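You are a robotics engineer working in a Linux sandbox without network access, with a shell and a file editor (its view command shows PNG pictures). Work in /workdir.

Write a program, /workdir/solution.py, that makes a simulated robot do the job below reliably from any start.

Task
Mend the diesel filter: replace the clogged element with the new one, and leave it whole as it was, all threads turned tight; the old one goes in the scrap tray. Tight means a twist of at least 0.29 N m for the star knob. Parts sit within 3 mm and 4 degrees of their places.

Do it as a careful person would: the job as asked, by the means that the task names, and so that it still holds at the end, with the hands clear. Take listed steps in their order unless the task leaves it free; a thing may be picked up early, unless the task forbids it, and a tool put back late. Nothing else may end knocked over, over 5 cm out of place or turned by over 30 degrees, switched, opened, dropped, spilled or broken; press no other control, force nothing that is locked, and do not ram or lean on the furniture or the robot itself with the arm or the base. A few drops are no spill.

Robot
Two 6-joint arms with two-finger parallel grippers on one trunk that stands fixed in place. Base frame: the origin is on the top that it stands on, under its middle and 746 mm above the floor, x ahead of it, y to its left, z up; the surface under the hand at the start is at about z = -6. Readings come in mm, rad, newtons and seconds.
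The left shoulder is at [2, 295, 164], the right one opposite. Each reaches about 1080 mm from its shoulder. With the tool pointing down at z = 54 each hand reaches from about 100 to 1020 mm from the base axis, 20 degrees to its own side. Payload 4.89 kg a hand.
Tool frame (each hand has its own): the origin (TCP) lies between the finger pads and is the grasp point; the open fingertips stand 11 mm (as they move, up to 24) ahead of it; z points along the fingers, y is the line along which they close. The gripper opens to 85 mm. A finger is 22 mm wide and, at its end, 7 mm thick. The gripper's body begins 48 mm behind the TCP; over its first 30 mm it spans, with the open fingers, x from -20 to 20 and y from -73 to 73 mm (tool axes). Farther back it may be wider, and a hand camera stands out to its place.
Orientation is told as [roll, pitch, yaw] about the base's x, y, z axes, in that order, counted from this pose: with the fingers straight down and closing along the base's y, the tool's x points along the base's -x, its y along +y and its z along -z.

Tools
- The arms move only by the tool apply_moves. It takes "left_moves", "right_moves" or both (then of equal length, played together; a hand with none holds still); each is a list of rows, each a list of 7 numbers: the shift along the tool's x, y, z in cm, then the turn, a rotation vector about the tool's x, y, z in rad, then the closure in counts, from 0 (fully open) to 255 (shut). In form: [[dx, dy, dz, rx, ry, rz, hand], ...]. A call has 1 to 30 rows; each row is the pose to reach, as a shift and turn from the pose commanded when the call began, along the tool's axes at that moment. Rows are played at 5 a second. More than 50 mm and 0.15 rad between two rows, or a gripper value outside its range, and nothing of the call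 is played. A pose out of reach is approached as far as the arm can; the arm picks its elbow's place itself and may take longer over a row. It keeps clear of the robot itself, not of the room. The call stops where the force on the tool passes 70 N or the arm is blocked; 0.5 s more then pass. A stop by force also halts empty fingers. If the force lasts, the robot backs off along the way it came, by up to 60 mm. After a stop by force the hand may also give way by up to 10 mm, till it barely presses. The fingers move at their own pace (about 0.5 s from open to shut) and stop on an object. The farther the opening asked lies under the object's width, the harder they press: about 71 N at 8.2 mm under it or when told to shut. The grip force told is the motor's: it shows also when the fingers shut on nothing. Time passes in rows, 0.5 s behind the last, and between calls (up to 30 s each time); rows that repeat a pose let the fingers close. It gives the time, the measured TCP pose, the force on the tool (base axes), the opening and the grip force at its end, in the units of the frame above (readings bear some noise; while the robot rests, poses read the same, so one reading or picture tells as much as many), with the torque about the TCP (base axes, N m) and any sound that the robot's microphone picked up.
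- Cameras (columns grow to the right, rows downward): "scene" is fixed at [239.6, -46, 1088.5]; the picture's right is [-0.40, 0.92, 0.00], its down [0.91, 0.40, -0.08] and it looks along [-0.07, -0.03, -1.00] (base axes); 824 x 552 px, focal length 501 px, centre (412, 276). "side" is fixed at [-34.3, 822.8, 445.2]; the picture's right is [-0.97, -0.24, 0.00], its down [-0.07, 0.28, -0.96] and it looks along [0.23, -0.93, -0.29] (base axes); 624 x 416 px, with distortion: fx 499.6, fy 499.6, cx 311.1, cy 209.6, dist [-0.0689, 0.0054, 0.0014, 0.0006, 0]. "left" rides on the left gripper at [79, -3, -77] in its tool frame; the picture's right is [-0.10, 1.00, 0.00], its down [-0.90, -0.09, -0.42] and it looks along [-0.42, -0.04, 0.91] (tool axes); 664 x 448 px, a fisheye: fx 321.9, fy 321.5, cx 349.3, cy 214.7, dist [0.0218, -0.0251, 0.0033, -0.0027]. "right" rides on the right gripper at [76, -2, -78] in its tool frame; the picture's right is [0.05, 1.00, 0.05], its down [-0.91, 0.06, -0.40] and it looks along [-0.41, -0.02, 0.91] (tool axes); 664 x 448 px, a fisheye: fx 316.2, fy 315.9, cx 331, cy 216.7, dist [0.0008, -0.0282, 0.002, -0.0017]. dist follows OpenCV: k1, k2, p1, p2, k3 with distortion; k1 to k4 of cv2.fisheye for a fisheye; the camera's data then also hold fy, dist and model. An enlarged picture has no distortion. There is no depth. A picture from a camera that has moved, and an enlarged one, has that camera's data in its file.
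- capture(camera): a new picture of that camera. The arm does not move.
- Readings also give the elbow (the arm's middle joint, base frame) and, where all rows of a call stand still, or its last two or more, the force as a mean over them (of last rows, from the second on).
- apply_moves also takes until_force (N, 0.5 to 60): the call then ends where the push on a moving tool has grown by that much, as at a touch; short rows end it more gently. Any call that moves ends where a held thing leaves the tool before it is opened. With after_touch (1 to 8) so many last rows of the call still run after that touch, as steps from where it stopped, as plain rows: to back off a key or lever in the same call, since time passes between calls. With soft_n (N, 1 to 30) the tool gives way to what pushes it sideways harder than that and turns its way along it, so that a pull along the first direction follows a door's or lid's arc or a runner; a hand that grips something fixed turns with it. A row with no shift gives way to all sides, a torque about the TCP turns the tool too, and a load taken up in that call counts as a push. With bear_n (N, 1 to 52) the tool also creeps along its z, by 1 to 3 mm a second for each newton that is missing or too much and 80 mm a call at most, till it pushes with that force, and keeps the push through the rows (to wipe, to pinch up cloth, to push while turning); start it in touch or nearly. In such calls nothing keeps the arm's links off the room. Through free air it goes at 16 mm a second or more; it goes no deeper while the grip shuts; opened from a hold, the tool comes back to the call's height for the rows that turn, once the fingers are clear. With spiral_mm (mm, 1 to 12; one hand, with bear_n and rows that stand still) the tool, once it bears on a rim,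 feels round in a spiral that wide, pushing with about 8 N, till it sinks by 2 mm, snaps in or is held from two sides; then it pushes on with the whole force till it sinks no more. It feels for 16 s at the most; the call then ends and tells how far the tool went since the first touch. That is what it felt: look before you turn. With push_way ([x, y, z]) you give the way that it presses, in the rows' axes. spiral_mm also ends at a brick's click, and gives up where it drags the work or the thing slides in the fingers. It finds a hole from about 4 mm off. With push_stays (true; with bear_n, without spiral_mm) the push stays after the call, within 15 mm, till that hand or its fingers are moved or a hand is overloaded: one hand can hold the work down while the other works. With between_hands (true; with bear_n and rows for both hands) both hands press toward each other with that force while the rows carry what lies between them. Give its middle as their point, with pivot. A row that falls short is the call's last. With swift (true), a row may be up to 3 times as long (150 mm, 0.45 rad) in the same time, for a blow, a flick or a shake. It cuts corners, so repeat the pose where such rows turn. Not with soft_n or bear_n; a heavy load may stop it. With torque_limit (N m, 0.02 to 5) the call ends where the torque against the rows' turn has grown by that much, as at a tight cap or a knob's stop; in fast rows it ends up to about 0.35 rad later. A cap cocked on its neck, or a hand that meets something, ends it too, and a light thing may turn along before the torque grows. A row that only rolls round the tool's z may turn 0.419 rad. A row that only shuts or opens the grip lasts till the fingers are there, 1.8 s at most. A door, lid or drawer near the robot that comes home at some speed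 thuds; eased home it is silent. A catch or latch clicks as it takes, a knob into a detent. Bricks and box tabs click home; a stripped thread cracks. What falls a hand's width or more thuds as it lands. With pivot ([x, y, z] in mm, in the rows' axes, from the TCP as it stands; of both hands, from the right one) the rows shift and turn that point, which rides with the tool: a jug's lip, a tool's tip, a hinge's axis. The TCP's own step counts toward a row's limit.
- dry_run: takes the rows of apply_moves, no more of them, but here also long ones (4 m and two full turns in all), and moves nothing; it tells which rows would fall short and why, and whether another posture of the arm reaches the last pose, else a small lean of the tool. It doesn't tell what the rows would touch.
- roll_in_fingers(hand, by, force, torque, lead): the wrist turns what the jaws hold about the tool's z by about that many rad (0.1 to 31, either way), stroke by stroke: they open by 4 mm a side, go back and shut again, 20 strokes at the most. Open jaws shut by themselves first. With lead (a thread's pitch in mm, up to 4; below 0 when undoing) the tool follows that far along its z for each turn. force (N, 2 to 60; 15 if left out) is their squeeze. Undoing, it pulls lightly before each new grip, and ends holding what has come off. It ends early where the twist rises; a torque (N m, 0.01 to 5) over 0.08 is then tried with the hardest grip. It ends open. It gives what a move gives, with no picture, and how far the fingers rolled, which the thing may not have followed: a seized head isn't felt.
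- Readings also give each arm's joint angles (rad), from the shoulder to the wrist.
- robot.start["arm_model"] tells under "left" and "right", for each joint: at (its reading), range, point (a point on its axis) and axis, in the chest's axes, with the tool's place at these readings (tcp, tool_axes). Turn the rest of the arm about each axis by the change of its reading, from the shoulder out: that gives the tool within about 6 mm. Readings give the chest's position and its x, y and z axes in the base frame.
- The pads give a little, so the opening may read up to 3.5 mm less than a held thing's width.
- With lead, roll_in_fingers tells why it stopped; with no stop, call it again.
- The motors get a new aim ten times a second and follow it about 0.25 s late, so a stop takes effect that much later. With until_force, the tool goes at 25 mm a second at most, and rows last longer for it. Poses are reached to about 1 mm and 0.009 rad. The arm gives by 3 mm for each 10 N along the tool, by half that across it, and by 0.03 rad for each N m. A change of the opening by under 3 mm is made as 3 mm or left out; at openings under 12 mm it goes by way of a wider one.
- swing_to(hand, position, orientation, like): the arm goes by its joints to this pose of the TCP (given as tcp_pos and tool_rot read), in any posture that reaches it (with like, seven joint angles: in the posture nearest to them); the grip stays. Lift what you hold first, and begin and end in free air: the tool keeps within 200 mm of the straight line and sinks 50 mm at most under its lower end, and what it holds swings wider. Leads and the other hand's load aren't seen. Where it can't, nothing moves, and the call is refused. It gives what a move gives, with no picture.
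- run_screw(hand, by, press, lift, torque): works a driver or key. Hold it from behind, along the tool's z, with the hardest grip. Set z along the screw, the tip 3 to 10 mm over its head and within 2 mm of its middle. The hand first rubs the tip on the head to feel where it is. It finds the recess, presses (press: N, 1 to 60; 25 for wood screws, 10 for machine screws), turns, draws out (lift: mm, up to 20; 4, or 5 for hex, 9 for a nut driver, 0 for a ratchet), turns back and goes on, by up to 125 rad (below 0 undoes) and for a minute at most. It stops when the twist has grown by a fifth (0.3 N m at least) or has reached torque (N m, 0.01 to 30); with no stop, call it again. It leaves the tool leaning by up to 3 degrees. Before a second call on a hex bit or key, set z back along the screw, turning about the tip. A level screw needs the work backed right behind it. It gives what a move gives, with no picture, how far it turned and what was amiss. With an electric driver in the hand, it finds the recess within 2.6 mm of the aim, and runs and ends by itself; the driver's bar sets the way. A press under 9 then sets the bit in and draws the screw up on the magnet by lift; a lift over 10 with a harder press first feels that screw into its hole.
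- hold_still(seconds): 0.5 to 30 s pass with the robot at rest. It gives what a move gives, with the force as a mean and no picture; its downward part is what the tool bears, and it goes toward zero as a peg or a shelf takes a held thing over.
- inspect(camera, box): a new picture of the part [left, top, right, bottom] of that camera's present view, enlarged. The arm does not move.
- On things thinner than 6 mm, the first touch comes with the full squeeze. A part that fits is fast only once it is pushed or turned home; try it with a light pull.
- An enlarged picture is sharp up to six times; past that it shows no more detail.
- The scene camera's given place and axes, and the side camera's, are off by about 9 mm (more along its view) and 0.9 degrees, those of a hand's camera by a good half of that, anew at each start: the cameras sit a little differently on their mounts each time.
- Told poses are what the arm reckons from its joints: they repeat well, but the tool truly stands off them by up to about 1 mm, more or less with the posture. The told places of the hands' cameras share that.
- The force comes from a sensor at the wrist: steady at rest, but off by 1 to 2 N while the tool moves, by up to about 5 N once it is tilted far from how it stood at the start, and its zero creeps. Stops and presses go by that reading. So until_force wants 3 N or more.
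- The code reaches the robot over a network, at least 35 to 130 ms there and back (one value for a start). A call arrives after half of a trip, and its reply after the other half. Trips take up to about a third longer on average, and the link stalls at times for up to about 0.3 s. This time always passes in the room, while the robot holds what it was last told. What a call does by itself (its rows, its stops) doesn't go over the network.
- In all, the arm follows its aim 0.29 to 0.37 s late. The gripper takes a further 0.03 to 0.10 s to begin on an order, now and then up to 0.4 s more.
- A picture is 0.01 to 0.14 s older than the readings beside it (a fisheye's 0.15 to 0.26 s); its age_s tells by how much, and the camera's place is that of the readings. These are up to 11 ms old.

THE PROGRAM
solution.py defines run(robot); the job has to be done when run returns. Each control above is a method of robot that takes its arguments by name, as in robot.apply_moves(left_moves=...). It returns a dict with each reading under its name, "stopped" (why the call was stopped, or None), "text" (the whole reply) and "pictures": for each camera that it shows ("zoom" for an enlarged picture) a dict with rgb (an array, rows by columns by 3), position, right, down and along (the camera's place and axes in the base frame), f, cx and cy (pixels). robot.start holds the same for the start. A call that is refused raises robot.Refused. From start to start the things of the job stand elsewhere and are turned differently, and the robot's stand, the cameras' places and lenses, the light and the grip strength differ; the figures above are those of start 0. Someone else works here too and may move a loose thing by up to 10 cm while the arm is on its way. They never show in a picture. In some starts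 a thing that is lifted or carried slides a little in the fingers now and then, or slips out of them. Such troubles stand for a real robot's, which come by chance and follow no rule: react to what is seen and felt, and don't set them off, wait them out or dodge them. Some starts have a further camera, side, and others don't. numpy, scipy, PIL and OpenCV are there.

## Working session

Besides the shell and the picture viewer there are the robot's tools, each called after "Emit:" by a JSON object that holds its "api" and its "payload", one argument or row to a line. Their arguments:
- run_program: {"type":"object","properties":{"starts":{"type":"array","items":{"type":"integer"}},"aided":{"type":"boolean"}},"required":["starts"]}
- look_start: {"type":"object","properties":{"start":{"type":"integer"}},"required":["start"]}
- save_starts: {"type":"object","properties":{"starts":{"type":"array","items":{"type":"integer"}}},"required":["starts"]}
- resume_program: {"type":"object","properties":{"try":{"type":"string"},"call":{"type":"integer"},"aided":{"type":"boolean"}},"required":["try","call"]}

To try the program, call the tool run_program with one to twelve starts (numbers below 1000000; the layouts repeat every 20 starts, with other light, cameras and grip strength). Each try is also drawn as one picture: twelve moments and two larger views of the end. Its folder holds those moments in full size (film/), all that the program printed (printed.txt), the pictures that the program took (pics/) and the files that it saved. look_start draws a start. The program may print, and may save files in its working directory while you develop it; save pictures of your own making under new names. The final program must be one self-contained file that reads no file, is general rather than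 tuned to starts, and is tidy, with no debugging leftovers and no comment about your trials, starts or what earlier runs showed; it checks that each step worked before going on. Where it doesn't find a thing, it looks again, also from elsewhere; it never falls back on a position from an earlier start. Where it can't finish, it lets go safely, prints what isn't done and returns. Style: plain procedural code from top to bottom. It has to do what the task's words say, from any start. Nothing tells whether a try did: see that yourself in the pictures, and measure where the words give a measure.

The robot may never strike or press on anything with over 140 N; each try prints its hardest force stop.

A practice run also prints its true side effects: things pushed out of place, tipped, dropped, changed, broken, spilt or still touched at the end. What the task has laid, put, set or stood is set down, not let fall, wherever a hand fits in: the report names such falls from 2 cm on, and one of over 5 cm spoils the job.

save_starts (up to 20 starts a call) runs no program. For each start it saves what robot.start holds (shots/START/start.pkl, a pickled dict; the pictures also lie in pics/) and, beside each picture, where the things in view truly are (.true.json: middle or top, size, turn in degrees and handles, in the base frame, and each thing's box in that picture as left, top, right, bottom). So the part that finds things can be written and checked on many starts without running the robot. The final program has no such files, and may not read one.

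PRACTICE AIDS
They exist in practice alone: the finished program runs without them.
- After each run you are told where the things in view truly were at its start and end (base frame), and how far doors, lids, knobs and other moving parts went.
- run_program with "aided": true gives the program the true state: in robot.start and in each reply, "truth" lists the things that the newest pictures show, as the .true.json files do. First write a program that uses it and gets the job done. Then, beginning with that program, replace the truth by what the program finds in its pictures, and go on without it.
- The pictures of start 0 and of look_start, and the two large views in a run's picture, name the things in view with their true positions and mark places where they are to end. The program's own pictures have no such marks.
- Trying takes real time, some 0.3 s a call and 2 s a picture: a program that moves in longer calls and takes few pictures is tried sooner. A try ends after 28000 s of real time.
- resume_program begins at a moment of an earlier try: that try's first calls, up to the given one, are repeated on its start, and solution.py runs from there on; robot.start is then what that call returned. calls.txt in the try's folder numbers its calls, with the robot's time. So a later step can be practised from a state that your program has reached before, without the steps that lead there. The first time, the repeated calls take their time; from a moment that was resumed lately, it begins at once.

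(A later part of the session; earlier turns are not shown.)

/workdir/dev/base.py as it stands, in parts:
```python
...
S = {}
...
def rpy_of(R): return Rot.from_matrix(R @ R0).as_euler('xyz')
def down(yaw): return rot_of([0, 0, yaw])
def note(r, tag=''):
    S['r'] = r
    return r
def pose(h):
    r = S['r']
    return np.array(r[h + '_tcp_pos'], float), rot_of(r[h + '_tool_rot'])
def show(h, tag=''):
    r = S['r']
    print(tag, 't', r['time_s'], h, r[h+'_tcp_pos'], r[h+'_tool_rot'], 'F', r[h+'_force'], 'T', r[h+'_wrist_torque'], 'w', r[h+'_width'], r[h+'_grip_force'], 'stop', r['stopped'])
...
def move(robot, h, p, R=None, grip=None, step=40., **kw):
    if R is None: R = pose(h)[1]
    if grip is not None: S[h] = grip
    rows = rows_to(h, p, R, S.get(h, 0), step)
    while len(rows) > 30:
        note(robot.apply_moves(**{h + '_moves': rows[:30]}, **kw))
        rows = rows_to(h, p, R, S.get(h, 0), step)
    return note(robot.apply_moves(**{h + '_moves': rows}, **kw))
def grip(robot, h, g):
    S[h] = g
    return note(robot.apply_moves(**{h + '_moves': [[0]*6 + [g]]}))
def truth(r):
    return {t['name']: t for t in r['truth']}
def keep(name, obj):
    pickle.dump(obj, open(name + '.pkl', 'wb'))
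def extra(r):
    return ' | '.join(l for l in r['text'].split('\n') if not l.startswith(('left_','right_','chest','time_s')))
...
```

Emit:
{"api": "resume_program", "payload": {
  "try": "004_start0",
  "call": 68,
  "aided": true
}}

```text
start 0: the program ran to its end; ended at 493 s after 62 calls; force stops 2, the hardest at 104 N; side effects: the hand isn't clear of df cover; picture: runs/005_start0/film.png
truly, at the start (base frame, mm): diesel filter housing middle [214.0, -53.0, 75.0], turned -177.0 degrees; element middle [91.0, -223.0, 36.0], turned 20.0 degrees; filter cover middle [214.0, -53.0, 109.0], turned -177.0 degrees; star knob middle [213.0, -54.0, 150.0], turned -124.0 degrees; scrap top [251.0, 182.0, -2.0], turned -93.0 degrees; leaflet middle [516.0, -66.0, 122.0], turned -92.0 degrees; diesel element carton middle [542.0, 360.0, 46.0], turned 138.0 degrees; scrap tray middle [251.0, 182.0, 11.0], turned -93.0 degrees
truly, at the end (base frame, mm): diesel filter housing middle [213.0, -50.0, 75.0], turned -177.0 degrees; element middle [213.0, -50.0, 70.0], turned 21.0 degrees; filter cover middle [213.0, -50.0, 109.0], turned 179.0 degrees; star knob middle [213.0, -49.0, 148.0], turned 112.0 degrees; clogged element middle [252.0, 184.0, 40.0], turned -178.0 degrees; scrap top [251.0, 182.0, -2.0], turned -93.0 degrees; scrap tray middle [251.0, 182.0, 11.0], turned -93.0 degrees; leaflet middle [516.0, -66.0, 122.0], turned -92.0 degrees; timing gear middle [-18.0, 223.0, 7.0], turned -102.0 degrees
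3.0], -110.0, 0, [141.0, 165.0]), ('gged element', [252.0, 184.0, 40.0], -178.0, 0, [-2.0, 83.0])]
 t 411.8 left [213.2, -51.5, 165.7] [0.022, -0.037, -0.789] F [0.2, 0.4, 0.5] T [-0.06, 0.03, -0.01] w 57.3 0.0 stop None
hardest press of base, trunk or arm so far: 86 N | stops so far: 2, the hardest at 104 N | fingers rolled: 6.283 | strokes: 4
    [('lter housing', [213.0, -51.0, 75.0], -177.0, 0, [-6.0, 155.0]), ('element', [213.0, -51.0, 70.0], 20.0, 0, [28.0, 113.0]), ('filter cover', [213.0, -52.0, 109.0], 178.0, 0, [81.0, 137.0]), ('star knob', [213.0, -52.0, 151.0], -110.0, 0, [139.0, 163.0]), ('gged element', [252.0, 184.0, 40.0], -178.0, 0, [-2.0, 83.0])]
 t 443.9 left [213.1, -50.6, 165.1] [0.021, -0.036, -0.784] F [0.2, 1.0, 0.2] T [-0.13, 0.02, -0.01] w 57.3 0.1 stop None
hardest press of base, trunk or arm so far: 86 N | stops so far: 2, the hardest at 104 N | fingers rolled: 6.283 | strokes: 4
    [('lter housing', [214.0, -51.0, 75.0], -177.0, 0, [-6.0, 155.0]), ('element', [214.0, -51.0, 70.0], 21.0, 0, [28.0, 113.0]), ('filter cover', [214.0, -51.0, 109.0], 178.0, 0, [81.0, 137.0]), ('star knob', [213.0, -52.0, 150.0], -111.0, 0, [138.0, 162.0]), ('gged element', [252.0, 184.0, 40.0], -178.0, 0, [-2.0, 83.0])]
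 t 476.0 left [213.2, -50.7, 164.1] [0.019, -0.035, -0.784] F [0.4, 0.8, 0.5] T [-0.12, 0.06, -0.01] w 57.3 0.1 stop None
hardest press of base, trunk or arm so far: 86 N | stops so far: 2, the hardest at 104 N | fingers rolled: 6.283 | strokes: 4
    [('lter housing', [213.0, -51.0, 75.0], -177.0, 0, [-6.0, 155.0]), ('element', [214.0, -50.0, 70.0], 21.0, 0, [28.0, 113.0]), ('filter cover', [214.0, -51.0, 109.0], 179.0, 0, [81.0, 137.0]), ('star knob', [213.0, -52.0, 149.0], -111.0, 0, [137.0, 161.0]), ('gged element', [252.0, 184.0, 40.0], -178.0, 0, [-2.0, 83.0])]
 t 492.6 left [212.6, -51.2, 163.3] [0.007, 0.0, -2.178] F [0.2, 0.2, 0.5] T [-0.02, 0.03, 0.01] w 57.6 0.1 stop the twist at the wrist rose to the torque asked for
hardest press of base, trunk or arm so far: 86 N | stops so far: 2, the hardest at 104 N | fingers rolled: 1.833 | strokes: 3 | stopped: the twist at the wrist rose to the torque asked for
    [('lter housing', [213.0, -50.0, 75.0], -177.0, 0, [-6.0, 155.0]), ('element', [213.0, -50.0, 70.0], 21.0, 0, [28.0, 113.0]), ('filter cover', [213.0, -50.0, 109.0], 179.0, 0, [81.0, 137.0]), ('star knob', [213.0, -49.0, 148.0], 112.0, 0, [137.0, 160.0]), ('gged element', [252.0, 184.0, 40.0], -178.0, 0, [-2.0, 83.0])]
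```

```bash
cd /workdir; D=$(ls -d runs/* | tail -1); sed -e 's/\.0\([],]\)/\1/g' -e "s/, ('gged element[^)]*)//" $D/printed.txt | cut -c1-300
```

```text
 t 247.1 right [320.9, -846.1, 349.8] [0, 0.003, -1.304] F [0.1, -0.2, -0.3] T [0.03, 0.02, 0.01] w 85.1 0.0 stop None
[-1.293, -0.023, 0, 1.585, 1.559, 1.571, 0.01]
 t 249.3 right [85.3, -918.8, 349.8] [0.007, 0, -1.798] F [0.4, -0.3, -0.3] T [0.04, 0.07, -0.01] w 85.1 0.1 stop None
[-1.794, -0.026, 0, 1.59, 1.562, 1.564, 0.003]
 t 251.5 right [-156.9, -870.2, 351.5] [0, -0.005, -2.301] F [0.4, -0.1, 0.1] T [0.02, 0.08, -0.01] w 85.1 0.0 stop None
[-2.292, -0.028, 0, 1.588, 1.566, 1.571, 0.009]
 t 253.3 right [-315.1, -750.5, 350.7] [0.004, 0.002, -2.696] F [0, -0.2, -0.4] T [0.05, 0.01, 0.01] w 85.1 0.1 stop None
[-2.691, -0.024, 0, 1.585, 1.559, 1.567, 0.003]
 t 254.5 left [200.5, -100.7, 260.3] [0.003, 0, -0.794] F [0.4, -0.4, -0.4] T [0.08, 0.07, 0] w 85.1 0.0 stop None
 t 256.4 left [90.9, -222.6, 259.3] [0.005, 0.004, -0.796] F [-0.1, 1.1, 0.2] T [-0.16, 0.02, 0] w 85.1 0.0 stop None
 t 257.9 left [91, -224, 130.3] [0.002, -0.004, -0.801] F [0.4, 0.6, 0.7] T [-0.09, 0.06, 0.02] w 85.1 0.1 stop None
    [('lter housing', [214, -52, 75], -178, 0, [-6, 155]), ('element', [91, -223, 36], 20, 0, [-6, 79]), ('filter cover', [240, -207, 22], 178, 0, [-6, 50]), ('star knob', [331, -231, 6], -116, 0, [-6, 18])]
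 t 260.9 left [91.2, -223.6, 80.1] [-0.007, 0, -0.801] F [-0.2, -0.1, 0.6] T [0.02, -0.02, 0.02] w 85.1 0.0 stop None
 t 263.0 left [91.2, -223.6, 80.3] [-0.007, 0, -0.801] F [-0.5, 0, 1.1] T [-0.01, -0.08, 0.01] w 55.7 41.9 stop None
    [('lter housing', [214, -52, 75], -178, 0, [-6, 155]), ('element', [91, -222, 36], 20, 0, [-6, 79]), ('filter cover', [240, -207, 22], 178, 0, [-6, 50]), ('star knob', [331, -231, 6], -116, 0, [-6, 18])]
 t 264.9 left [90.5, -222.7, 260.2] [0.002, 0, -0.801] F [0.3, 0.5, -0.4] T [-0.07, 0.05, -0.01] w 55.7 42.4 stop None
 t 266.9 left [213.1, -52.8, 258.8] [0, 0, -0.801] F [0.2, -0.3, -0.7] T [0.03, 0.01, 0.01] w 55.7 42.6 stop None
    [('lter housing', [214, -52, 75], -178, 0, [-6, 155]), ('element', [213, -51, 215], 20, 1, [173, 258]), ('filter cover', [240, -207, 22], 178, 0, [-6, 50]), ('star knob', [331, -231, 6], -116, 0, [-6, 18])]
 t 274.0 left [213.9, -53.1, 114.3] [0, -0.002, -0.801] F [0.5, -0.5, 0.8] T [-0.15, 0.04, 0.02] w 55.7 42.2 stop stopped in row 4 (left hand): the force on the tool changed by as much as was asked; the commanded pose now lies on the row's line, as far along as the tool got
    [('lter housing', [214, -52, 75], -178, 0, [-6, 155]), ('element', [214, -52, 70], 20, 0, [28, 113]), ('filter cover', [240, -207, 22], 178, 0, [-6, 50]), ('star knob', [331, -231, 6], -116, 0, [-6, 18])]
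 t 276.8 left [213.5, -52.3, 220.1] [0, -0.003, -0.801] F [0, 0.9, -0.4] T [-0.13, 0, -0.01] w 85.1 0.1 stop None
    [('lter housing', [214, -52, 75], -178, 0, [-6, 155]), ('element', [214, -52, 70], 20, 0, [28, 113]), ('filter cover', [240, -207, 22], 178, 0, [-6, 50]), ('star knob', [331, -231, 6], -116, 0, [-6, 18])]
 t 278.5 left [240.5, -208.1, 219] [-0.004, 0.007, -0.801] F [0.4, 0.5, 0.1] T [-0.09, 0.07, 0.01] w 65.3 0.1 stop None
 t 279.9 left [240.2, -207.8, 100.6] [0.004, 0, -0.801] F [-0.4, 0.3, -0.2] T [-0.04, -0.06, 0.02] w 65.3 0.0 stop None
    [('lter housing', [214, -52, 75], -178, 0, [-6, 155]), ('element', [214, -52, 70], 20, 0, [28, 113]), ('filter cover', [240, -207, 22], 178, 0, [-6, 50]), ('star knob', [331, -231, 6], -116, 0, [-6, 18])]
 t 282.5 left [240.3, -207.7, 59.8] [0.002, 0, -0.801] F [0.3, 0.4, 0.6] T [-0.06, 0.04, 0.02] w 65.3 0.0 stop None
 t 284.6 left [240.3, -207.7, 60] [0.002, 0, -0.796] F [-0.4, 0.4, 0] T [-0.07, -0.05, 0.02] w 34.9 70.0 stop None
    [('lter housing', [214, -52, 75], -178, 0, [-6, 155]), ('element', [214, -52, 70], 20, 0, [28, 113]), ('filter cover', [240, -206, 22], 178, 0, [-6, 50]), ('star knob', [331, -231, 6], -116, 0, [-6, 18])]
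 t 286.5 left [240.2, -207.5, 240] [-0.007, 0, -0.804] F [-0.3, 0.2, -1.3] T [-0.03, -0.03, -0.01] w 34.9 69.6 stop None
 t 288.1 left [212.8, -52.4, 239.3] [0.002, -0.004, -0.794] F [0.3, 0.2, -0.9] T [-0.02, 0.03, 0.02] w 34.9 69.9 stop None
    [('lter housing', [214, -52, 75], -178, 0, [-6, 155]), ('element', [214, -52, 70], 20, 0, [28, 113]), ('filter cover', [212, -51, 202], 179, 0, [174, 230]), ('star knob', [331, -231, 6], -116, 0, [-6, 18])]
[-0.8  1.4 -0. ]
 t 293.1 left [213.2, -53.5, 146.4] [0.003, -0.002, -0.803] F [-0.6, 0.5, 1.6] T [-0.14, -0.04, 0.01] w 34.9 70.1 stop stopped in row 3 (left hand): the force on the tool changed by as much as was asked; the commanded pose now lies on the row's line, as far along as the tool got
    [('lter housing', [214, -52, 75], -178, 0, [-6, 155]), ('element', [214, -52, 70], 20, 0, [28, 113]), ('filter cover', [213, -52, 109], 178, 0, [81, 137]), ('star knob', [331, -231, 6], -116, 0, [-6, 18])]
 t 295.6 left [213.7, -54.1, 146.3] [0.003, -0.004, -0.805] F [0.8, 2.1, 8.4] T [0.35, -0.07, -0.01] w 34.9 70.0 stop None
left joints allow a turn about the tool's z of: [3.142, -2.793] | hardest press of base, trunk or arm so far: 86 N | stops so far: 2, the hardest at 104 N
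    [('lter housing', [214, -52, 75], -178, 0, [-6, 155]), ('element', [214, -52, 70], 20, 0, [28, 113]), ('filter cover', [214, -53, 109], 178, 0, [81, 137]), ('star knob', [331, -231, 6], -116, 0, [-6, 18])]
 t 298.2 left [213.8, -54, 146.1] [0, -0.005, -0.805] F [-1, 2.3, 20.2] T [-0.02, 0.35, -0.08] w 34.9 70.2 stop None
left joints allow a turn about the tool's z of: [3.142, -2.793] | hardest press of base, trunk or arm so far: 86 N | stops so far: 2, the hardest at 104 N
    [('lter housing', [214, -52, 75], -178, 0, [-6, 155]), ('element', [214, -52, 70], 20, 0, [28, 113]), ('filter cover', [214, -53, 109], 178, 0, [81, 137]), ('star knob', [331, -231, 6], -116, 0, [-6, 18])]
 t 300.7 left [213.8, -54, 146] [0, -0.007, -0.805] F [-3.1, 3.5, 29.4] T [0.32, -0.06, 0.07] w 34.9 70.0 stop None
left joints allow a turn about the tool's z of: [3.142, -2.793] | hardest press of base, trunk or arm so far: 86 N | stops so far: 2, the hardest at 104 N
    [('lter housing', [214, -52, 75], -178, 0, [-6, 155]), ('element', [214, -52, 70], 20, 0, [28, 113]), ('filter cover', [214, -53, 109], 178, 0, [81, 137]), ('star knob', [331, -231, 6], -116, 0, [-6, 18])]
 t 304.1 left [213.1, -52.3, 207.9] [-0.002, 0.009, -0.798] F [0.1, 0.3, -0.3] T [-0.04, 0.01, 0] w 64.6 0.2 stop None
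    [('lter housing', [214, -52, 75], -178, 0, [-6, 155]), ('element', [214, -52, 70], 20, 0, [28, 113]), ('filter cover', [214, -53, 109], 178, 0, [81, 137]), ('star knob', [331, -231, 6], -116, 0, [-6, 18])]
 t 306.4 left [331.5, -230.8, 219.7] [0.005, 0.004, -0.797] F [0.1, 0.6, 0.2] T [-0.1, 0.02, 0.01] w 64.6 0.0 stop None
 t 308.0 left [331.3, -232, 60.3] [0.001, -0.003, -0.797] F [-0.2, 0.1, 1] T [0, -0.03, 0.02] w 64.6 0.1 stop None
 t 310.3 left [330.8, -230.9, 22.8] [0.002, -0.003, -0.806] F [0.1, 0.7, 0.9] T [-0.1, 0.01, 0.02] w 64.6 0.1 stop None
 t 312.4 left [330.7, -230.9, 22.9] [-0.004, -0.002, -0.806] F [0.4, 0.4, -0.1] T [-0.05, 0.04, 0.01] w 39.7 70.7 stop None
    [('lter housing', [214, -52, 75], -178, 0, [-6, 155]), ('element', [214, -52, 70], 20, 0, [28, 113]), ('filter cover', [214, -53, 109], 178, 0, [81, 137]), ('star knob', [330, -231, 6], -116, 0, [-6, 18])]
 t 314.3 left [330.6, -231.1, 199.9] [-0.002, 0.003, -0.798] F [0, 0.6, -0.6] T [-0.08, 0, 0] w 38.7 66.9 stop None
 t 316.3 left [213.6, -52.5, 199.4] [0.007, 0, -0.797] F [0.4, -0.2, -0.3] T [0.04, 0.06, 0.02] w 38.4 64.7 stop None
    [('lter housing', [214, -52, 75], -178, 0, [-6, 155]), ('element', [214, -52, 70], 20, 0, [28, 113]), ('filter cover', [214, -53, 109], 178, 0, [81, 137]), ('star knob', [213, -54, 188], -110, 1, [175, 200])]
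[-0.6 -1.5 -0. ]
 t 318.9 left [213.7, -51.5, 166.8] [-0.002, -0.002, -0.805] F [0.1, -0.2, 1.5] T [0.02, 0.05, 0.01] w 38.4 64.2 stop stopped in row 1 (left hand): the force on the tool changed by as much as was asked; the commanded pose now lies on the row's line, as far along as the tool got
    [('lter housing', [214, -52, 75], -177, 0, [-6, 155]), ('element', [214, -52, 70], 20, 0, [28, 113]), ('filter cover', [214, -53, 109], 178, 0, [81, 137]), ('star knob', [213, -53, 155], -110, 0, [143, 167])]
 t 349.2 left [213.7, -51.7, 165.7] [0, -0.005, -0.801] F [-0.3, 0.2, 0] T [-0.03, -0.05, 0] w 57.3 0.1 stop None
hardest press of base, trunk or arm so far: 86 N | stops so far: 2, the hardest at 104 N | fingers rolled: 6.283 | strokes: 4
    [('lter housing', [214, -52, 75], -177, 0, [-6, 155]), ('element', [214, -51, 70], 20, 0, [28, 113]), ('filter cover', [214, -53, 109], 178, 0, [81, 137]), ('star knob', [213, -53, 154], -110, 0, [142, 166])]
 t 380.0 left [213.3, -51.2, 165.2] [0.011, -0.021, -0.792] F [0.4, 0.4, 0.3] T [-0.06, 0.06, 0] w 57.3 0.1 stop None
hardest press of base, trunk or arm so far: 86 N | stops so far: 2, the hardest at 104 N | fingers rolled: 6.283 | strokes: 4
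    [('lter housing', [213, -52, 75], -177, 0, [-6, 155]), ('element', [214, -51, 70], 20, 0, [28, 113]), ('filter cover', [214, -52, 109], 178, 0, [81, 137]), ('star knob', [213, -53, 153], -110, 0, [141, 165])]
 t 411.8 left [213.2, -51.5, 165.7] [0.022, -0.037, -0.789] F [0.2, 0.4, 0.5] T [-0.06, 0.03, -0.01] w 57.3 0.0 stop None
hardest press of base, trunk or arm so far: 86 N | stops so far: 2, the hardest at 104 N | fingers rolled: 6.283 | strokes: 4
    [('lter housing', [213, -51, 75], -177, 0, [-6, 155]), ('element', [213, -51, 70], 20, 0, [28, 113]), ('filter cover', [213, -52, 109], 178, 0, [81, 137]), ('star knob', [213, -52, 151], -110, 0, [139, 163])]
 t 443.9 left [213.1, -50.6, 165.1] [0.021, -0.036, -0.784] F [0.2, 1, 0.2] T [-0.13, 0.02, -0.01] w 57.3 0.1 stop None
hardest press of base, trunk or arm so far: 86 N | stops so far: 2, the hardest at 104 N | fingers rolled: 6.283 | strokes: 4
    [('lter housing', [214, -51, 75], -177, 0, [-6, 155]), ('element', [214, -51, 70], 21, 0, [28, 113]), ('filter cover', [214, -51, 109], 178, 0, [81, 137]), ('star knob', [213, -52, 150], -111, 0, [138, 162])]
 t 476.0 left [213.2, -50.7, 164.1] [0.019, -0.035, -0.784] F [0.4, 0.8, 0.5] T [-0.12, 0.06, -0.01] w 57.3 0.1 stop None
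hardest press of base, trunk or arm so far: 86 N | stops so far: 2, the hardest at 104 N | fingers rolled: 6.283 | strokes: 4
    [('lter housing', [213, -51, 75], -177, 0, [-6, 155]), ('element', [214, -50, 70], 21, 0, [28, 113]), ('filter cover', [214, -51, 109], 179, 0, [81, 137]), ('star knob', [213, -52, 149], -111, 0, [137, 161])]
 t 492.6 left [212.6, -51.2, 163.3] [0.007, 0, -2.178] F [0.2, 0.2, 0.5] T [-0.02, 0.03, 0.01] w 57.6 0.1 stop the twist at the wrist rose to the torque asked for
hardest press of base, trunk or arm so far: 86 N | stops so far: 2, the hardest at 104 N | fingers rolled: 1.833 | strokes: 3 | stopped: the twist at the wrist rose to the torque asked for
    [('lter housing', [213, -50, 75], -177, 0, [-6, 155]), ('element', [213, -50, 70], 21, 0, [28, 113]), ('filter cover', [213, -50, 109], 179, 0, [81, 137]), ('star knob', [213, -49, 148], 112, 0, [137, 160])]
```

```bash
cd /workdir; cat > dev/cam.py <<'EOF'
import json, numpy as np, cv2
from PIL import Image
def load(path):
    d = json.load(open(path + '.json'))
    d = {k: (np.array(v) if isinstance(v, list) else v) for k, v in d.items()}
    d['rgb'] = np.array(Image.open(path + '.png').convert('RGB'))
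    return d
def project(pic, P):
    A = np.array([pic['right'], pic['down'], pic['along']])
    q = (P - pic['position']) @ A.T
    x, y, z = q[..., 0], q[..., 1], q[..., 2]
    if pic.get('model') == 'fisheye':
        r = np.hypot(x, y) + 1e-9
        t = np.arctan2(r, z); k = pic['dist']
        g = t * (1 + k[0]*t**2 + k[1]*t**4 + k[2]*t**6 + k[3]*t**8) / r
    else:
        g = 1 / z
    return np.stack([pic['cx'] + pic['f'] * g * x, pic['cy'] + pic.get('fy', pic['f']) * g * y], -1)
def ortho(pic, c, half, res):
    u = np.arange(-half, half, res)
    X, Y = np.meshgrid(c[0] + u, c[1] - u)
    uv = project(pic, np.stack([X, Y, np.full_like(X, c[2])], -1)).astype(np.float32)
    return cv2.remap(pic['rgb'], uv[..., 0], uv[..., 1], cv2.INTER_LINEAR)
EOF
cat > dev/t1.py <<'EOF'
import sys; sys.path.insert(0,'dev')
from cam import *
p=load('runs/002_start0/pics/008_zoom')
o=ortho(p,[213.3,-53.6,162],32,0.08)
Image.fromarray(o).save('dev/a.png')
EOF
python3 dev/t1.py; python3 -c "import matplotlib; print(matplotlib.__version__)"; cat runs/002_start0/pics/008_zoom.json;  cat runs/002_start0/pics/007_left.json
```

```text
{"position": [154.6, 0.3, 286.4], "right": [0.782, 0.6233, 0.0038], "down": [0.5631, -0.709, 0.4245], "along": [0.2673, -0.3298, -0.9055], "f": 992.1, "cx": 329.2, "cy": 383.7, "age_s": 0.238}{"position": [154.6, 0.2, 286.4], "right": [0.782, 0.6233, 0.0039], "down": [0.5631, -0.7091, 0.4242], "along": [0.2672, -0.3295, -0.9056], "f": 321.9, "cx": 349.3, "cy": 214.7, "fy": 321.5, "dist": [0.0218, -0.0251, 0.0033, -0.0027], "model": "fisheye", "age_s": 0.255}Traceback (most recent call last):
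  File "<string>", line 1, in <module>
    import matplotlib; print(matplotlib.__version__)
    ^^^^^^^^^^^^^^^^^
ModuleNotFoundError: No module named 'matplotlib'
```

View /workdir/dev/a.png

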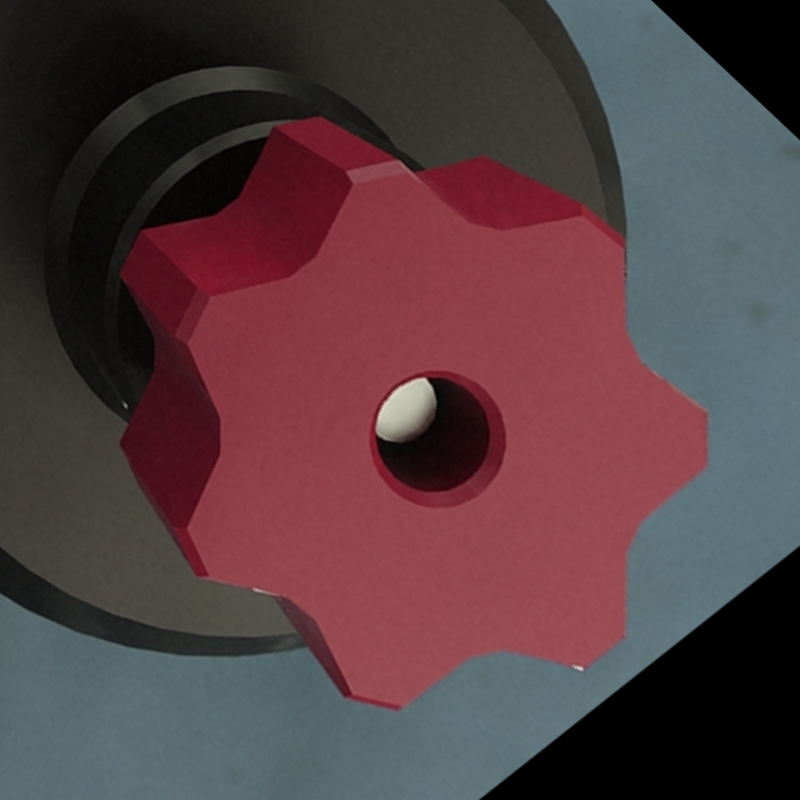

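```bash
cd /workdir; df -h . | tail -1; free -g | head -2; cat dev/base.py > solution.py; cat >> solution.py <<'EOF'

LOG = []
def run(robot):
    try: run2(robot)
    finally: keep('log', LOG)

def run2(robot):
    note(robot.start)
    T = truth(robot.start)
    h = 'left'; S[h] = 0
    def shot(label):
        r = robot.capture(camera=h); T.update(truth(r))
        LOG.append(dict(label=label, pose=pose(h), width=S['r'][h+'_width'], truth=dict(T), seen=list(truth(r)), t=S['r']['time_s']))
    def st(*names):
        print('    ', [(n, T[n]['centre'], T[n]['yaw'], T[n]['tilt']) for n in names if n in T])
    def yaw_at(p):
        d = np.array(p[:2]) - [60, 420]
        return np.arctan2(d[1], d[0]) + np.arcsin(134 / np.linalg.norm(d))
    def mv(p, g=None, R=None, **kw):
        r = move(robot, h, p, down(S.get('yaw') or yaw_at(p)) if R is None else R, g, **kw)
        if r['stopped'] or np.linalg.norm(pose(h)[0] - p) > 5:
            show(h)
            if 'until_force' not in kw or 'as much as was asked' not in (r['stopped'] or ''):
                robot.hold_still(seconds=2); shot('trouble'); print(extra(r)); st('star knob','filter cover','element','clogged element')
                raise RuntimeError('stop')
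        return r
    def axis(n, z=0):
        return np.array([*T[n]['centre'][:2], T[n]['foot_top_z'][1] + z])
    def views(label, c, n=3):
        y0 = yaw_at(c)
        for dy, tx, ty, d in [(0,0,0,55), (1.4,0,0.3,55), (-1.4,0,-0.3,55), (-1.4,0.35,0,55), (0,-0.35,0,55), (0,0,0,120), (1.4,0,0,45)][:n]:
            R = down(y0 + dy) @ Rot.from_rotvec([tx, ty, 0]).as_matrix()
            mv(c - R[:, 2] * d, R=R); note(robot.hold_still(seconds=0.5)); shot(label)
        mv(c + [0, 0, 55])
    H = 'diesel filter housing'
    p = pose('right')[0]; move(robot, 'right', [p[0], p[1], 400])
    for th in (-0.6, -1.3, -2.0, -2.7):
        p = np.array([60, -420, 400]) + 480 * np.array([np.cos(th), np.sin(th), 0]) + 138 * np.array([-np.sin(th), np.cos(th), 0])
        r = move(robot, 'right', p, down(th))
    show('right')
    p = pose(h)[0]; mv([p[0], p[1], 400], R=pose(h)[1])
    mv([260, 40, 400], R=down(-0.2) @ Rot.from_rotvec([0, 0.2, 0]).as_matrix()); shot('survey')
    mv([280, -100, 400], R=down(-1.4) @ Rot.from_rotvec([0, 0.2, 0]).as_matrix()); shot('survey')
    s = T[H]['size'][0] / 169; tz = T[H]['foot_top_z'][0]
    views('calib', axis('star knob'), 7); st(H, 'star knob', 'element')
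    LOBE = 2 * np.pi / 7
    def stroke(sign, z, n=5, **kw):
        c = axis('star knob'); c[2] = z
        y0 = yaw_at(c); ph = np.radians(T['star knob']['yaw'] + 20.6) - np.pi / 2
        want = y0 + sign * 2.3
        y = ph + np.round((want - ph) / LOBE) * LOBE
        R = down(y)
        p0, Ra = pose(h); a = rpy_of(Ra)[2]; a = y0 + (a - y0 + np.pi) % (2*np.pi) - np.pi
        m = int(abs(y - a) / 0.4) + 1
        note(robot.apply_moves(left_moves=[[0,0,0,0,0,-(y - a) * k / m, 85] for k in range(1, m + 1)]))
        mv(c + R[:, 1] * 0.6, 85, R=R); grip(robot, h, 255); show(h, 'gripped')
        return R
    def turn(a, step=0.4, **kw):
        m = int(abs(a) / step) + 1
        r = note(robot.apply_moves(left_moves=[[0,0,0,0,0,a * k / m, 255] for k in range(1, m + 1)], **kw)); show(h, 'turned')
        return r
    mv(axis('star knob', 35), 85)
    for i in range(12):
        z = axis('star knob', 6)[2]
        stroke(-1, z)
        if i == 0: turn(-0.05); turn(-0.05); turn(-0.1); turn(-0.2)
        turn(-2.2); turn(-2.2)
        z0 = pose(h)[0][2]
        r = note(robot.apply_moves(left_moves=[[0,0,-0.1*k,0,0,0,255] for k in range(1, 7)], until_force=4)); show(h, 'pull')
        if not r['stopped']: break
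        grip(robot, h, 85); shot('stroke'); st(H, 'star knob')
    shot('free'); st(H, 'star knob')
    mv(pose(h)[0] + [0, 0, 40], R=pose(h)[1]); shot('held knob')
    hz = T[H]['foot_top_z'][1]
    def spot(others):
        best = None
        for x in range(120, 460, 10):
            for y in range(-380, 120, 10):
                q = np.array([x, y])
                if np.linalg.norm(q - [60, 420]) > 800: continue
                L = T['leaflet']; a = np.radians(L['yaw']); d = q - L['centre'][:2]
                u, v = abs(d @ [np.cos(a), np.sin(a)]) - L['size'][0] / 2, abs(d @ [-np.sin(a), np.cos(a)]) - L['size'][1] / 2
                cl = min([np.linalg.norm(q - T[n]['centre'][:2]) - r for n, r in [(H, 110), ('element', 40), ('scrap tray', 110)] + others] + [np.linalg.norm(q) - 80, np.linalg.norm(q - [60, -420]) - 130, np.hypot(max(u, 0), max(v, 0))])
                sc = min(cl, 90) - 0.05 * np.linalg.norm(q - T[H]['centre'][:2])
                if best is None or sc > best[0]: best = (sc, q)
        return best[1]
    def park(n, q, zc, zlow, g):
        mv([*pose(h)[0][:2], zc]); mv([*q, zc]); mv([*q, zlow + 30]); shot('held ' + n); st(n); show(h)
        mv([*q, zlow - 8], until_force=4); grip(robot, h, g); mv([*q, zlow + 70]); shot('parked ' + n); st(n)
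        views('views ' + n, axis(n)); mv([*q, hz + 60])
    park('star knob', spot([]), hz + 60, tz + 30, 60)
    mv(axis(H, 60)); views('cover on', axis(H))
    mv(axis('filter cover', 35)); mv(axis('filter cover', 10), until_force=6); shot('at cover'); grip(robot, h, 255); show(h)
    mv(axis(H, 95), until_force=25); shot('held filter cover')
    park('filter cover', spot([('star knob', 30)]), hz + 95, tz + 56 * s + 10, 60)
    mv(axis(H, 60), 0); views('old in', axis(H))
    G = int((85 - (56 * s - 8)) * 3)
    mv(axis('clogged element', 35)); mv(axis('clogged element', 2), until_force=6); shot('at old'); grip(robot, h, G); show(h)
    mv(axis(H, 115), until_force=25); shot('held clogged element')
    park('clogged element', T['scrap tray']['centre'][:2], hz + 115, tz + 85 * s + 6, 0)
    mv(axis(H, 60), 0); views('empty', axis(H), 5)
    for n, dz, g, op, up, seat in [('element', 2, G, 0, 115, 119), ('filter cover', 10, 255, 60, 95, 143), ('star knob', 6, 255, 60, 60, 173)]:
        mv([*axis(n)[:2], hz + 60], op); shot('over ' + n); mv(axis(n, 60)); shot('near ' + n); st(n)
        if n == 'element': views('views element', axis(n))
        if n == 'star knob':
            ph = np.radians(T['star knob']['yaw'] + 20.6) - np.pi / 2
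            S['yaw'] = ph + np.round((yaw_at(axis(n)) - ph) / LOBE) * LOBE
        mv(axis(n, 35)); mv(axis(n, dz), until_force=6); shot('at ' + n); st(n); grip(robot, h, g); show(h)
        mv([*axis(n)[:2], tz + 130]); q = 0.8 * axis(n) + 0.2 * axis(H); mv([*q[:2], hz + up]); shot('held ' + n); st(n); show(h)
        mv(axis(H, up) - 40 * pose(h)[1][:, 0]); shot('beside ' + n)
        mv(axis(H, up)); shot('above ' + n); st(n); show(h)
        off = (axis(n) - pose(h)[0]) * [1, 1, 0]
        mv(axis(H, up - 15) - off)
        mv(np.array([*axis(H)[:2], tz + seat * s + dz - 6]) - off, until_force=5); shot('seated ' + n); st(n, H)
        if n != 'star knob': grip(robot, h, op); mv(axis(H, 60)); shot('done ' + n)
    turn(2.0, bear_n=3); grip(robot, h, 85); shot('stroke'); st(H, 'star knob')
    for i in range(12):
        stroke(1, axis('star knob', 6)[2])
        r = turn(4.4, step=0.1 if i > 4 else 0.3, torque_limit=0.1); print(extra(r))
        if r['stopped']: break
        grip(robot, h, 85); shot('stroke'); st(H, 'star knob')
    grip(robot, h, 85); shot('stroke'); st(H, 'star knob')
    stroke(1, axis('star knob', 6)[2])
    for i in range(25):
        r = turn(0.04)
        if abs(r['left_wrist_torque'][2]) > 1.2 or 'crack' in r['text']: break
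    print(extra(r))
    grip(robot, h, 85); shot('stroke'); st(H, 'star knob')
    mv(axis(H, 70), R=pose(h)[1])
EOF
```

```text
/dev/vda        252G  1.5G   80G   2% /
               total        used        free      shared  buff/cache   available
Mem:               3           0           3           0           0           3
```

Emit:
{"api": "run_program", "payload": {
  "starts": [2,7,1,8],
  "aided": true
}}

```text
start 2: the program crashed; ended at 439 s after 309 calls; force stops 1, the hardest at 70 N; side effects: df knob is still touched; picture: runs/006_start2/film.png
truly, at the start (base frame, mm): diesel filter housing middle [440.0, -43.0, 72.0], turned -92.0 degrees; element middle [217.0, -35.0, 36.0], turned 64.0 degrees; filter cover middle [440.0, -43.0, 103.0], turned -92.0 degrees; star knob middle [441.0, -43.0, 142.0], turned 52.0 degrees; scrap top [325.0, 226.0, 0.0], turned -103.0 degrees; leaflet middle [644.0, 50.0, 120.0], turned -91.0 degrees; scrap tray middle [325.0, 226.0, 13.0], turned -103.0 degrees; diesel element carton middle [515.0, 458.0, 46.0], turned -119.0 degrees
truly, at the end (base frame, mm): diesel filter housing middle [430.0, -49.0, 72.0], turned -94.0 degrees; element middle [430.0, -49.0, 68.0], turned 77.0 degrees; filter cover middle [382.0, -320.0, 22.0], turned -104.0 degrees; star knob middle [431.0, -50.0, 143.0], turned -26.0 degrees; clogged element middle [326.0, 226.0, 40.0], turned -64.0 degrees; scrap top [325.0, 226.0, 0.0], turned -103.0 degrees; leaflet middle [644.0, 50.0, 120.0], turned -91.0 degrees; scrap tray middle [325.0, 226.0, 13.0], turned -103.0 degrees; timing gear middle [98.0, 161.0, 9.0], turned -44.0 degrees
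0.0, 0)]
gripped t 404.4 left [433.7, -48.1, 163.2] [0.003, 0.002, 1.66] F [0.6, 0.0, 0.6] T [-0.01, 0.08, -0.01] w 36.8 60.2 stop None
turned t 409.7 left [433.4, -47.6, 162.4] [0.004, 0.0, -2.74] F [0.9, 0.8, 0.1] T [-0.02, 0.08, 0.04] w 36.8 60.3 stop None
left joints allow a turn about the tool's z of: [0.873, -5.061] | stops so far: 1, the hardest at 70 N
     [('diesel filter housing', [434.0, -48.0, 72.0], -93.0, 0), ('star knob', [433.0, -47.0, 145.0], 118.0, 0)]
gripped t 416.7 left [432.1, -47.2, 163.2] [0.0, -0.002, 1.744] F [0.4, 0.5, 2.9] T [-0.02, 0.07, 0.0] w 36.8 60.2 stop None
turned t 420.9 left [432.2, -47.1, 162.6] [0.0, 0.0, -2.656] F [0.1, 0.9, -0.1] T [0.01, 0.07, 0.02] w 36.8 60.2 stop None
left joints allow a turn about the tool's z of: [1.047, -4.887] | stops so far: 1, the hardest at 70 N
     [('diesel filter housing', [433.0, -47.0, 72.0], -94.0, 0), ('star knob', [432.0, -48.0, 144.0], -134.0, 0)]
gripped t 427.4 left [431.6, -48.8, 162.0] [0.0, -0.002, 1.833] F [0.6, 0.4, 2.9] T [0.01, 0.13, -0.02] w 36.8 60.6 stop None
turned t 432.3 left [431.3, -48.5, 161.3] [0.0, 0.0, -2.564] F [3.6, 0.8, -0.1] T [-0.04, 0.15, 0.02] w 36.8 61.0 stop None
left joints allow a turn about the tool's z of: [1.047, -4.887] | stops so far: 1, the hardest at 70 N
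     [('diesel filter housing', [431.0, -49.0, 72.0], -94.0, 0), ('star knob', [432.0, -50.0, 143.0], -26.0, 0)]
gripped t 439.3 left [431.3, -50.3, 161.2] [-0.007, -0.002, 1.93] F [0.8, -0.2, -0.3] T [-0.01, 0.12, 0.0] w 36.8 61.0 stop None
Traceback (most recent call last):
  File "solution.py", line 50, in run
    try: run2(robot)
         ~~~~^^^^^^^
  File "solution.py", line 165, in run2
    r = turn(4.4, step=0.1 if i > 4 else 0.3, torque_limit=0.1); print(extra(r))
  File "solution.py", line 106, in turn
    r = note(robot.apply_moves(left_moves=[[0,0,0,0,0,a * k / m, 255] for k in range(1, m + 1)], **kw)); show(h, 'turned')
             ~~~~~~~~~~~~~~~~~^^^^^^^^^^^^^^^^^^^^^^^^^^^^^^^^^^^^^^^^^^^^^^^^^^^^^^^^^^^^^^^^^^^^^^^^
Refused: the rows must be a list of 1 to 30 entries

start 7: the program crashed; ended at 433 s after 295 calls; force stops 1, the hardest at 70 N; side effects: the hand isn't clear of df cover; picture: runs/006_start7/film.png
truly, at the start (base frame, mm): diesel filter housing middle [391.0, -148.0, 83.0], turned -79.0 degrees; element middle [247.0, -139.0, 43.0], turned -29.0 degrees; filter cover middle [391.0, -148.0, 119.0], turned -79.0 degrees; star knob middle [391.0, -149.0, 160.0], turned -79.0 degrees; scrap top [338.0, 122.0, 3.0], turned -93.0 degrees; leaflet middle [637.0, -80.0, 142.0], turned -95.0 degrees; diesel element carton middle [633.0, 263.0, 48.0], turned 179.0 degrees; scrap tray middle [338.0, 122.0, 15.0], turned -93.0 degrees
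truly, at the end (base frame, mm): diesel filter housing middle [386.0, -194.0, 83.0], turned -74.0 degrees; element middle [386.0, -194.0, 79.0], turned -15.0 degrees; filter cover middle [386.0, -195.0, 119.0], turned -70.0 degrees; star knob middle [274.0, -382.0, 12.0], turned -98.0 degrees; clogged element middle [338.0, 121.0, 47.0], turned -63.0 degrees; scrap top [339.0, 121.0, 3.0], turned -93.0 degrees; leaflet middle [637.0, -80.0, 142.0], turned -95.0 degrees; scrap tray middle [339.0, 121.0, 15.0], turned -93.0 degrees; timing gear middle [165.0, 200.0, 12.0], turned -46.0 degrees
as the tool got
     [('filter cover', [392.0, -152.0, 119.0], -83.0, 0), ('diesel filter housing', [392.0, -152.0, 83.0], -78.0, 0)]
     [('star knob', [300.0, -330.0, 12.0], -96.0, 0)]
     [('star knob', [274.0, -382.0, 12.0], -98.0, 0)]
 t 410.6 left [299.7, -330.9, 29.8] [0.002, -0.006, -1.096] F [0.3, 0.1, 0.3] T [-0.02, 0.05, -0.01] w 0.0 44.0 stop None
     [('star knob', [274.0, -382.0, 12.0], -98.0, 0)]
 t 413.4 left [297.5, -336.7, 227.4] [0.002, 0.0, -1.089] F [0.4, -0.1, -0.4] T [0.02, 0.06, -0.01] w 0.0 43.8 stop None
     [('star knob', [274.0, -382.0, 12.0], -98.0, 0)]
 t 416.7 left [392.3, -152.0, 226.8] [0.002, 0.0, -1.098] F [0.7, 0.3, 0.5] T [-0.05, 0.09, 0.0] w 0.0 44.1 stop None
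     [('star knob', [274.0, -382.0, 12.0], -98.0, 0), ('diesel filter housing', [392.0, -152.0, 83.0], -78.0, 0)]
turned t 423.4 left [510.6, 77.8, 175.9] [-0.002, -0.002, -3.093] F [0.5, 0.4, 0.6] T [-0.05, 0.1, 0.01] w 0.0 44.2 stop None
     [('diesel filter housing', [392.0, -152.0, 83.0], -78.0, 0), ('star knob', [274.0, -382.0, 12.0], -98.0, 0)]
 t 430.5 left [398.4, -139.9, 108.3] [0.005, -0.005, 1.564] F [1.0, 0.0, 0.5] T [0.01, 0.14, 0.01] w 56.7 0.1 stop stopped in row 9 (left hand): the force on the tool passed its limit at 70 N (the readings are from after the stop); the commanded pose is now the measured one
left joints allow a turn about the tool's z of: [5.411, -0.524] | stops so far: 1, the hardest at 70 N | stopped in row 9 (left hand): the force on the tool passed its limit at 70 N (the readings are from after the stop); the commanded pose is now the measured one
     [('star knob', [274.0, -382.0, 12.0], -98.0, 0), ('filter cover', [386.0, -195.0, 119.0], -70.0, 0), ('element', [386.0, -194.0, 79.0], -15.0, 0), ('clogged element', [338.0, 121.0, 47.0], -63.0, 0)]
Traceback (most recent call last):
  File "solution.py", line 50, in run
    try: run2(robot)
         ~~~~^^^^^^^
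  File "solution.py", line 164, in run2
    stroke(1, axis('star knob', 6)[2])
    ~~~~~~^^^^^^^^^^^^^^^^^^^^^^^^^^^^
  File "solution.py", line 102, in stroke
    mv(c + R[:, 1] * 0.6, 85, R=R); grip(robot, h, 255); show(h, 'gripped')
    ~~^^^^^^^^^^^^^^^^^^^^^^^^^^^^
  File "solution.py", line 71, in mv
    raise RuntimeError('stop')
RuntimeError: stop

start 1: the program crashed; ended at 441 s after 317 calls; force stops 0; side effects: df knob is still touched; picture: runs/006_start1/film.png
truly, at the start (base frame, mm): diesel filter housing middle [142.0, -109.0, 69.0], turned -101.0 degrees; element middle [-1.0, -276.0, 32.0], turned -147.0 degrees; filter cover middle [142.0, -109.0, 101.0], turned -101.0 degrees; star knob middle [141.0, -109.0, 140.0], turned -168.0 degrees; scrap top [223.0, 211.0, -4.0], turned -110.0 degrees; leaflet middle [436.0, -132.0, 120.0], turned -99.0 degrees; fuse chart middle [791.0, -105.0, 121.0], turned 79.0 degrees
truly, at the end (base frame, mm): diesel filter housing middle [139.0, -106.0, 69.0], turned -100.0 degrees; element middle [138.0, -106.0, 64.0], turned -130.0 degrees; filter cover middle [139.0, -107.0, 101.0], turned -105.0 degrees; star knob middle [140.0, -106.0, 142.0], turned 15.0 degrees; clogged element middle [223.0, 212.0, 36.0], turned -55.0 degrees; scrap top [223.0, 211.0, -4.0], turned -110.0 degrees; leaflet middle [436.0, -132.0, 120.0], turned -99.0 degrees; scrap tray middle [223.0, 211.0, 9.0], turned -110.0 degrees; timing gear middle [-41.0, 271.0, 5.0], turned -57.0 degrees
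d t 410.4 left [141.0, -107.3, 162.6] [0.002, 0.0, 1.492] F [2.2, 0.3, 1.8] T [-0.09, -0.13, 0.0] w 37.7 85.8 stop None
turned t 414.1 left [139.5, -107.1, 161.9] [0.01, -0.003, -2.913] F [-2.8, 1.3, 0.7] T [-0.25, -0.01, 0.01] w 37.7 85.1 stop None
left joints allow a turn about the tool's z of: [1.222, -4.712] | head pan, tilt: [-0.281, 1.232]
     [('diesel filter housing', [140.0, -107.0, 69.0], -100.0, 0), ('star knob', [139.0, -107.0, 144.0], 159.0, 0)]
gripped t 420.6 left [140.1, -107.0, 162.6] [-0.004, 0.0, 1.565] F [3.6, 0.2, 1.7] T [-0.14, -0.15, 0.0] w 37.7 85.7 stop None
turned t 424.3 left [138.0, -106.8, 161.8] [-0.002, -0.002, -2.834] F [-0.5, 0.6, 1.0] T [0.01, 0.09, 0.01] w 37.7 85.9 stop None
left joints allow a turn about the tool's z of: [1.396, -4.712] | head pan, tilt: [-0.281, 1.232]
     [('diesel filter housing', [139.0, -107.0, 69.0], -100.0, 0), ('star knob', [139.0, -108.0, 143.0], -93.0, 0)]
gripped t 430.2 left [139.3, -107.7, 161.5] [-0.002, 0.0, 0.751] F [-0.1, 0.0, 0.9] T [-0.08, -0.08, -0.01] w 37.7 85.8 stop None
turned t 434.3 left [139.3, -106.9, 160.7] [0.0, -0.002, 2.635] F [0.6, 3.5, 1.3] T [-0.16, -0.06, 0.04] w 37.7 85.7 stop None
left joints allow a turn about the tool's z of: [0.524, -5.411] | head pan, tilt: [-0.281, 1.232]
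     [('diesel filter housing', [139.0, -107.0, 69.0], -100.0, 0), ('star knob', [140.0, -106.0, 142.0], 15.0, 0)]
gripped t 441.1 left [140.3, -105.6, 161.0] [-0.005, 0.004, 0.845] F [2.7, -0.4, 3.2] T [0.02, -0.02, -0.01] w 37.7 85.2 stop None
Traceback (most recent call last):
  File "solution.py", line 50, in run
    try: run2(robot)
         ~~~~^^^^^^^
  File "solution.py", line 165, in run2
    r = turn(4.4, step=0.1 if i > 4 else 0.3, torque_limit=0.1); print(extra(r))
  File "solution.py", line 106, in turn
    r = note(robot.apply_moves(left_moves=[[0,0,0,0,0,a * k / m, 255] for k in range(1, m + 1)], **kw)); show(h, 'turned')
             ~~~~~~~~~~~~~~~~~^^^^^^^^^^^^^^^^^^^^^^^^^^^^^^^^^^^^^^^^^^^^^^^^^^^^^^^^^^^^^^^^^^^^^^^^
Refused: the rows must be a list of 1 to 30 entries

start 8: the program crashed; ended at 442 s after 317 calls; force stops 0; side effects: df knob is still touched; picture: runs/006_start8/film.png
truly, at the start (base frame, mm): diesel filter housing middle [295.0, -77.0, 77.0], turned -115.0 degrees; element middle [251.0, -386.0, 37.0], turned -166.0 degrees; filter cover middle [295.0, -77.0, 112.0], turned -115.0 degrees; star knob middle [295.0, -78.0, 154.0], turned -115.0 degrees; scrap top [257.0, 184.0, -3.0], turned -73.0 degrees; leaflet middle [534.0, 92.0, 131.0], turned -90.0 degrees
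truly, at the end (base frame, mm): diesel filter housing middle [289.0, -86.0, 77.0], turned -116.0 degrees; element middle [289.0, -85.0, 72.0], turned -152.0 degrees; filter cover middle [290.0, -85.0, 112.0], turned -116.0 degrees; star knob middle [290.0, -85.0, 156.0], turned 61.0 degrees; clogged element middle [257.0, 184.0, 41.0], turned -87.0 degrees; scrap top [258.0, 184.0, -3.0], turned -73.0 degrees; leaflet middle [534.0, 92.0, 131.0], turned -90.0 degrees; scrap tray middle [258.0, 184.0, 11.0], turned -73.0 degrees
'diesel filter housing', [292.0, -84.0, 77.0], -115.0, 0), ('star knob', [291.0, -83.0, 159.0], 98.0, 0)]
gripped t 410.5 left [290.3, -83.0, 177.7] [-0.005, 0.002, 1.393] F [2.3, -2.0, 1.7] T [0.06, 0.0, -0.01] w 41.3 36.4 stop None
turned t 414.6 left [290.4, -82.4, 176.6] [-0.005, -0.002, -3.014] F [-1.4, 2.3, 0.3] T [0.29, 0.02, 0.01] w 41.3 36.9 stop None
left joints allow a turn about the tool's z of: [0.873, -5.061]
     [('diesel filter housing', [291.0, -83.0, 77.0], -115.0, 0), ('star knob', [290.0, -83.0, 158.0], -154.0, 0)]
gripped t 421.0 left [289.2, -83.0, 176.9] [-0.006, 0.0, 1.487] F [1.6, -2.1, 2.3] T [0.03, -0.2, 0.0] w 41.3 36.6 stop None
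turned t 424.7 left [289.7, -82.4, 175.8] [-0.007, 0.002, -2.915] F [2.6, 0.3, 0.5] T [0.32, 0.11, 0.02] w 41.3 36.7 stop None
left joints allow a turn about the tool's z of: [1.047, -5.061]
     [('diesel filter housing', [289.0, -83.0, 77.0], -116.0, 0), ('star knob', [290.0, -84.0, 157.0], -47.0, 0)]
gripped t 431.6 left [289.8, -84.0, 174.7] [0.002, 0.003, 1.557] F [0.1, 0.1, -0.4] T [-0.02, 0.01, -0.03] w 41.3 36.7 stop None
turned t 435.3 left [289.8, -84.8, 173.7] [0.003, 0.002, -2.845] F [2.6, -0.5, -0.5] T [0.06, -0.04, 0.03] w 41.3 36.6 stop None
left joints allow a turn about the tool's z of: [1.047, -4.887]
     [('diesel filter housing', [289.0, -86.0, 77.0], -116.0, 0), ('star knob', [290.0, -85.0, 156.0], 61.0, 0)]
gripped t 442.2 left [289.5, -85.7, 176.0] [-0.003, -0.005, 1.644] F [0.0, -0.2, -0.6] T [0.06, 0.03, 0.0] w 41.3 37.1 stop None
Traceback (most recent call last):
  File "solution.py", line 50, in run
    try: run2(robot)
         ~~~~^^^^^^^
  File "solution.py", line 165, in run2
    r = turn(4.4, step=0.1 if i > 4 else 0.3, torque_limit=0.1); print(extra(r))
  File "solution.py", line 106, in turn
    r = note(robot.apply_moves(left_moves=[[0,0,0,0,0,a * k / m, 255] for k in range(1, m + 1)], **kw)); show(h, 'turned')
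             ~~~~~~~~~~~~~~~~~^^^^^^^^^^^^^^^^^^^^^^^^^^^^^^^^^^^^^^^^^^^^^^^^^^^^^^^^^^^^^^^^^^^^^^^^
Refused: the rows must be a list of 1 to 30 entries
```

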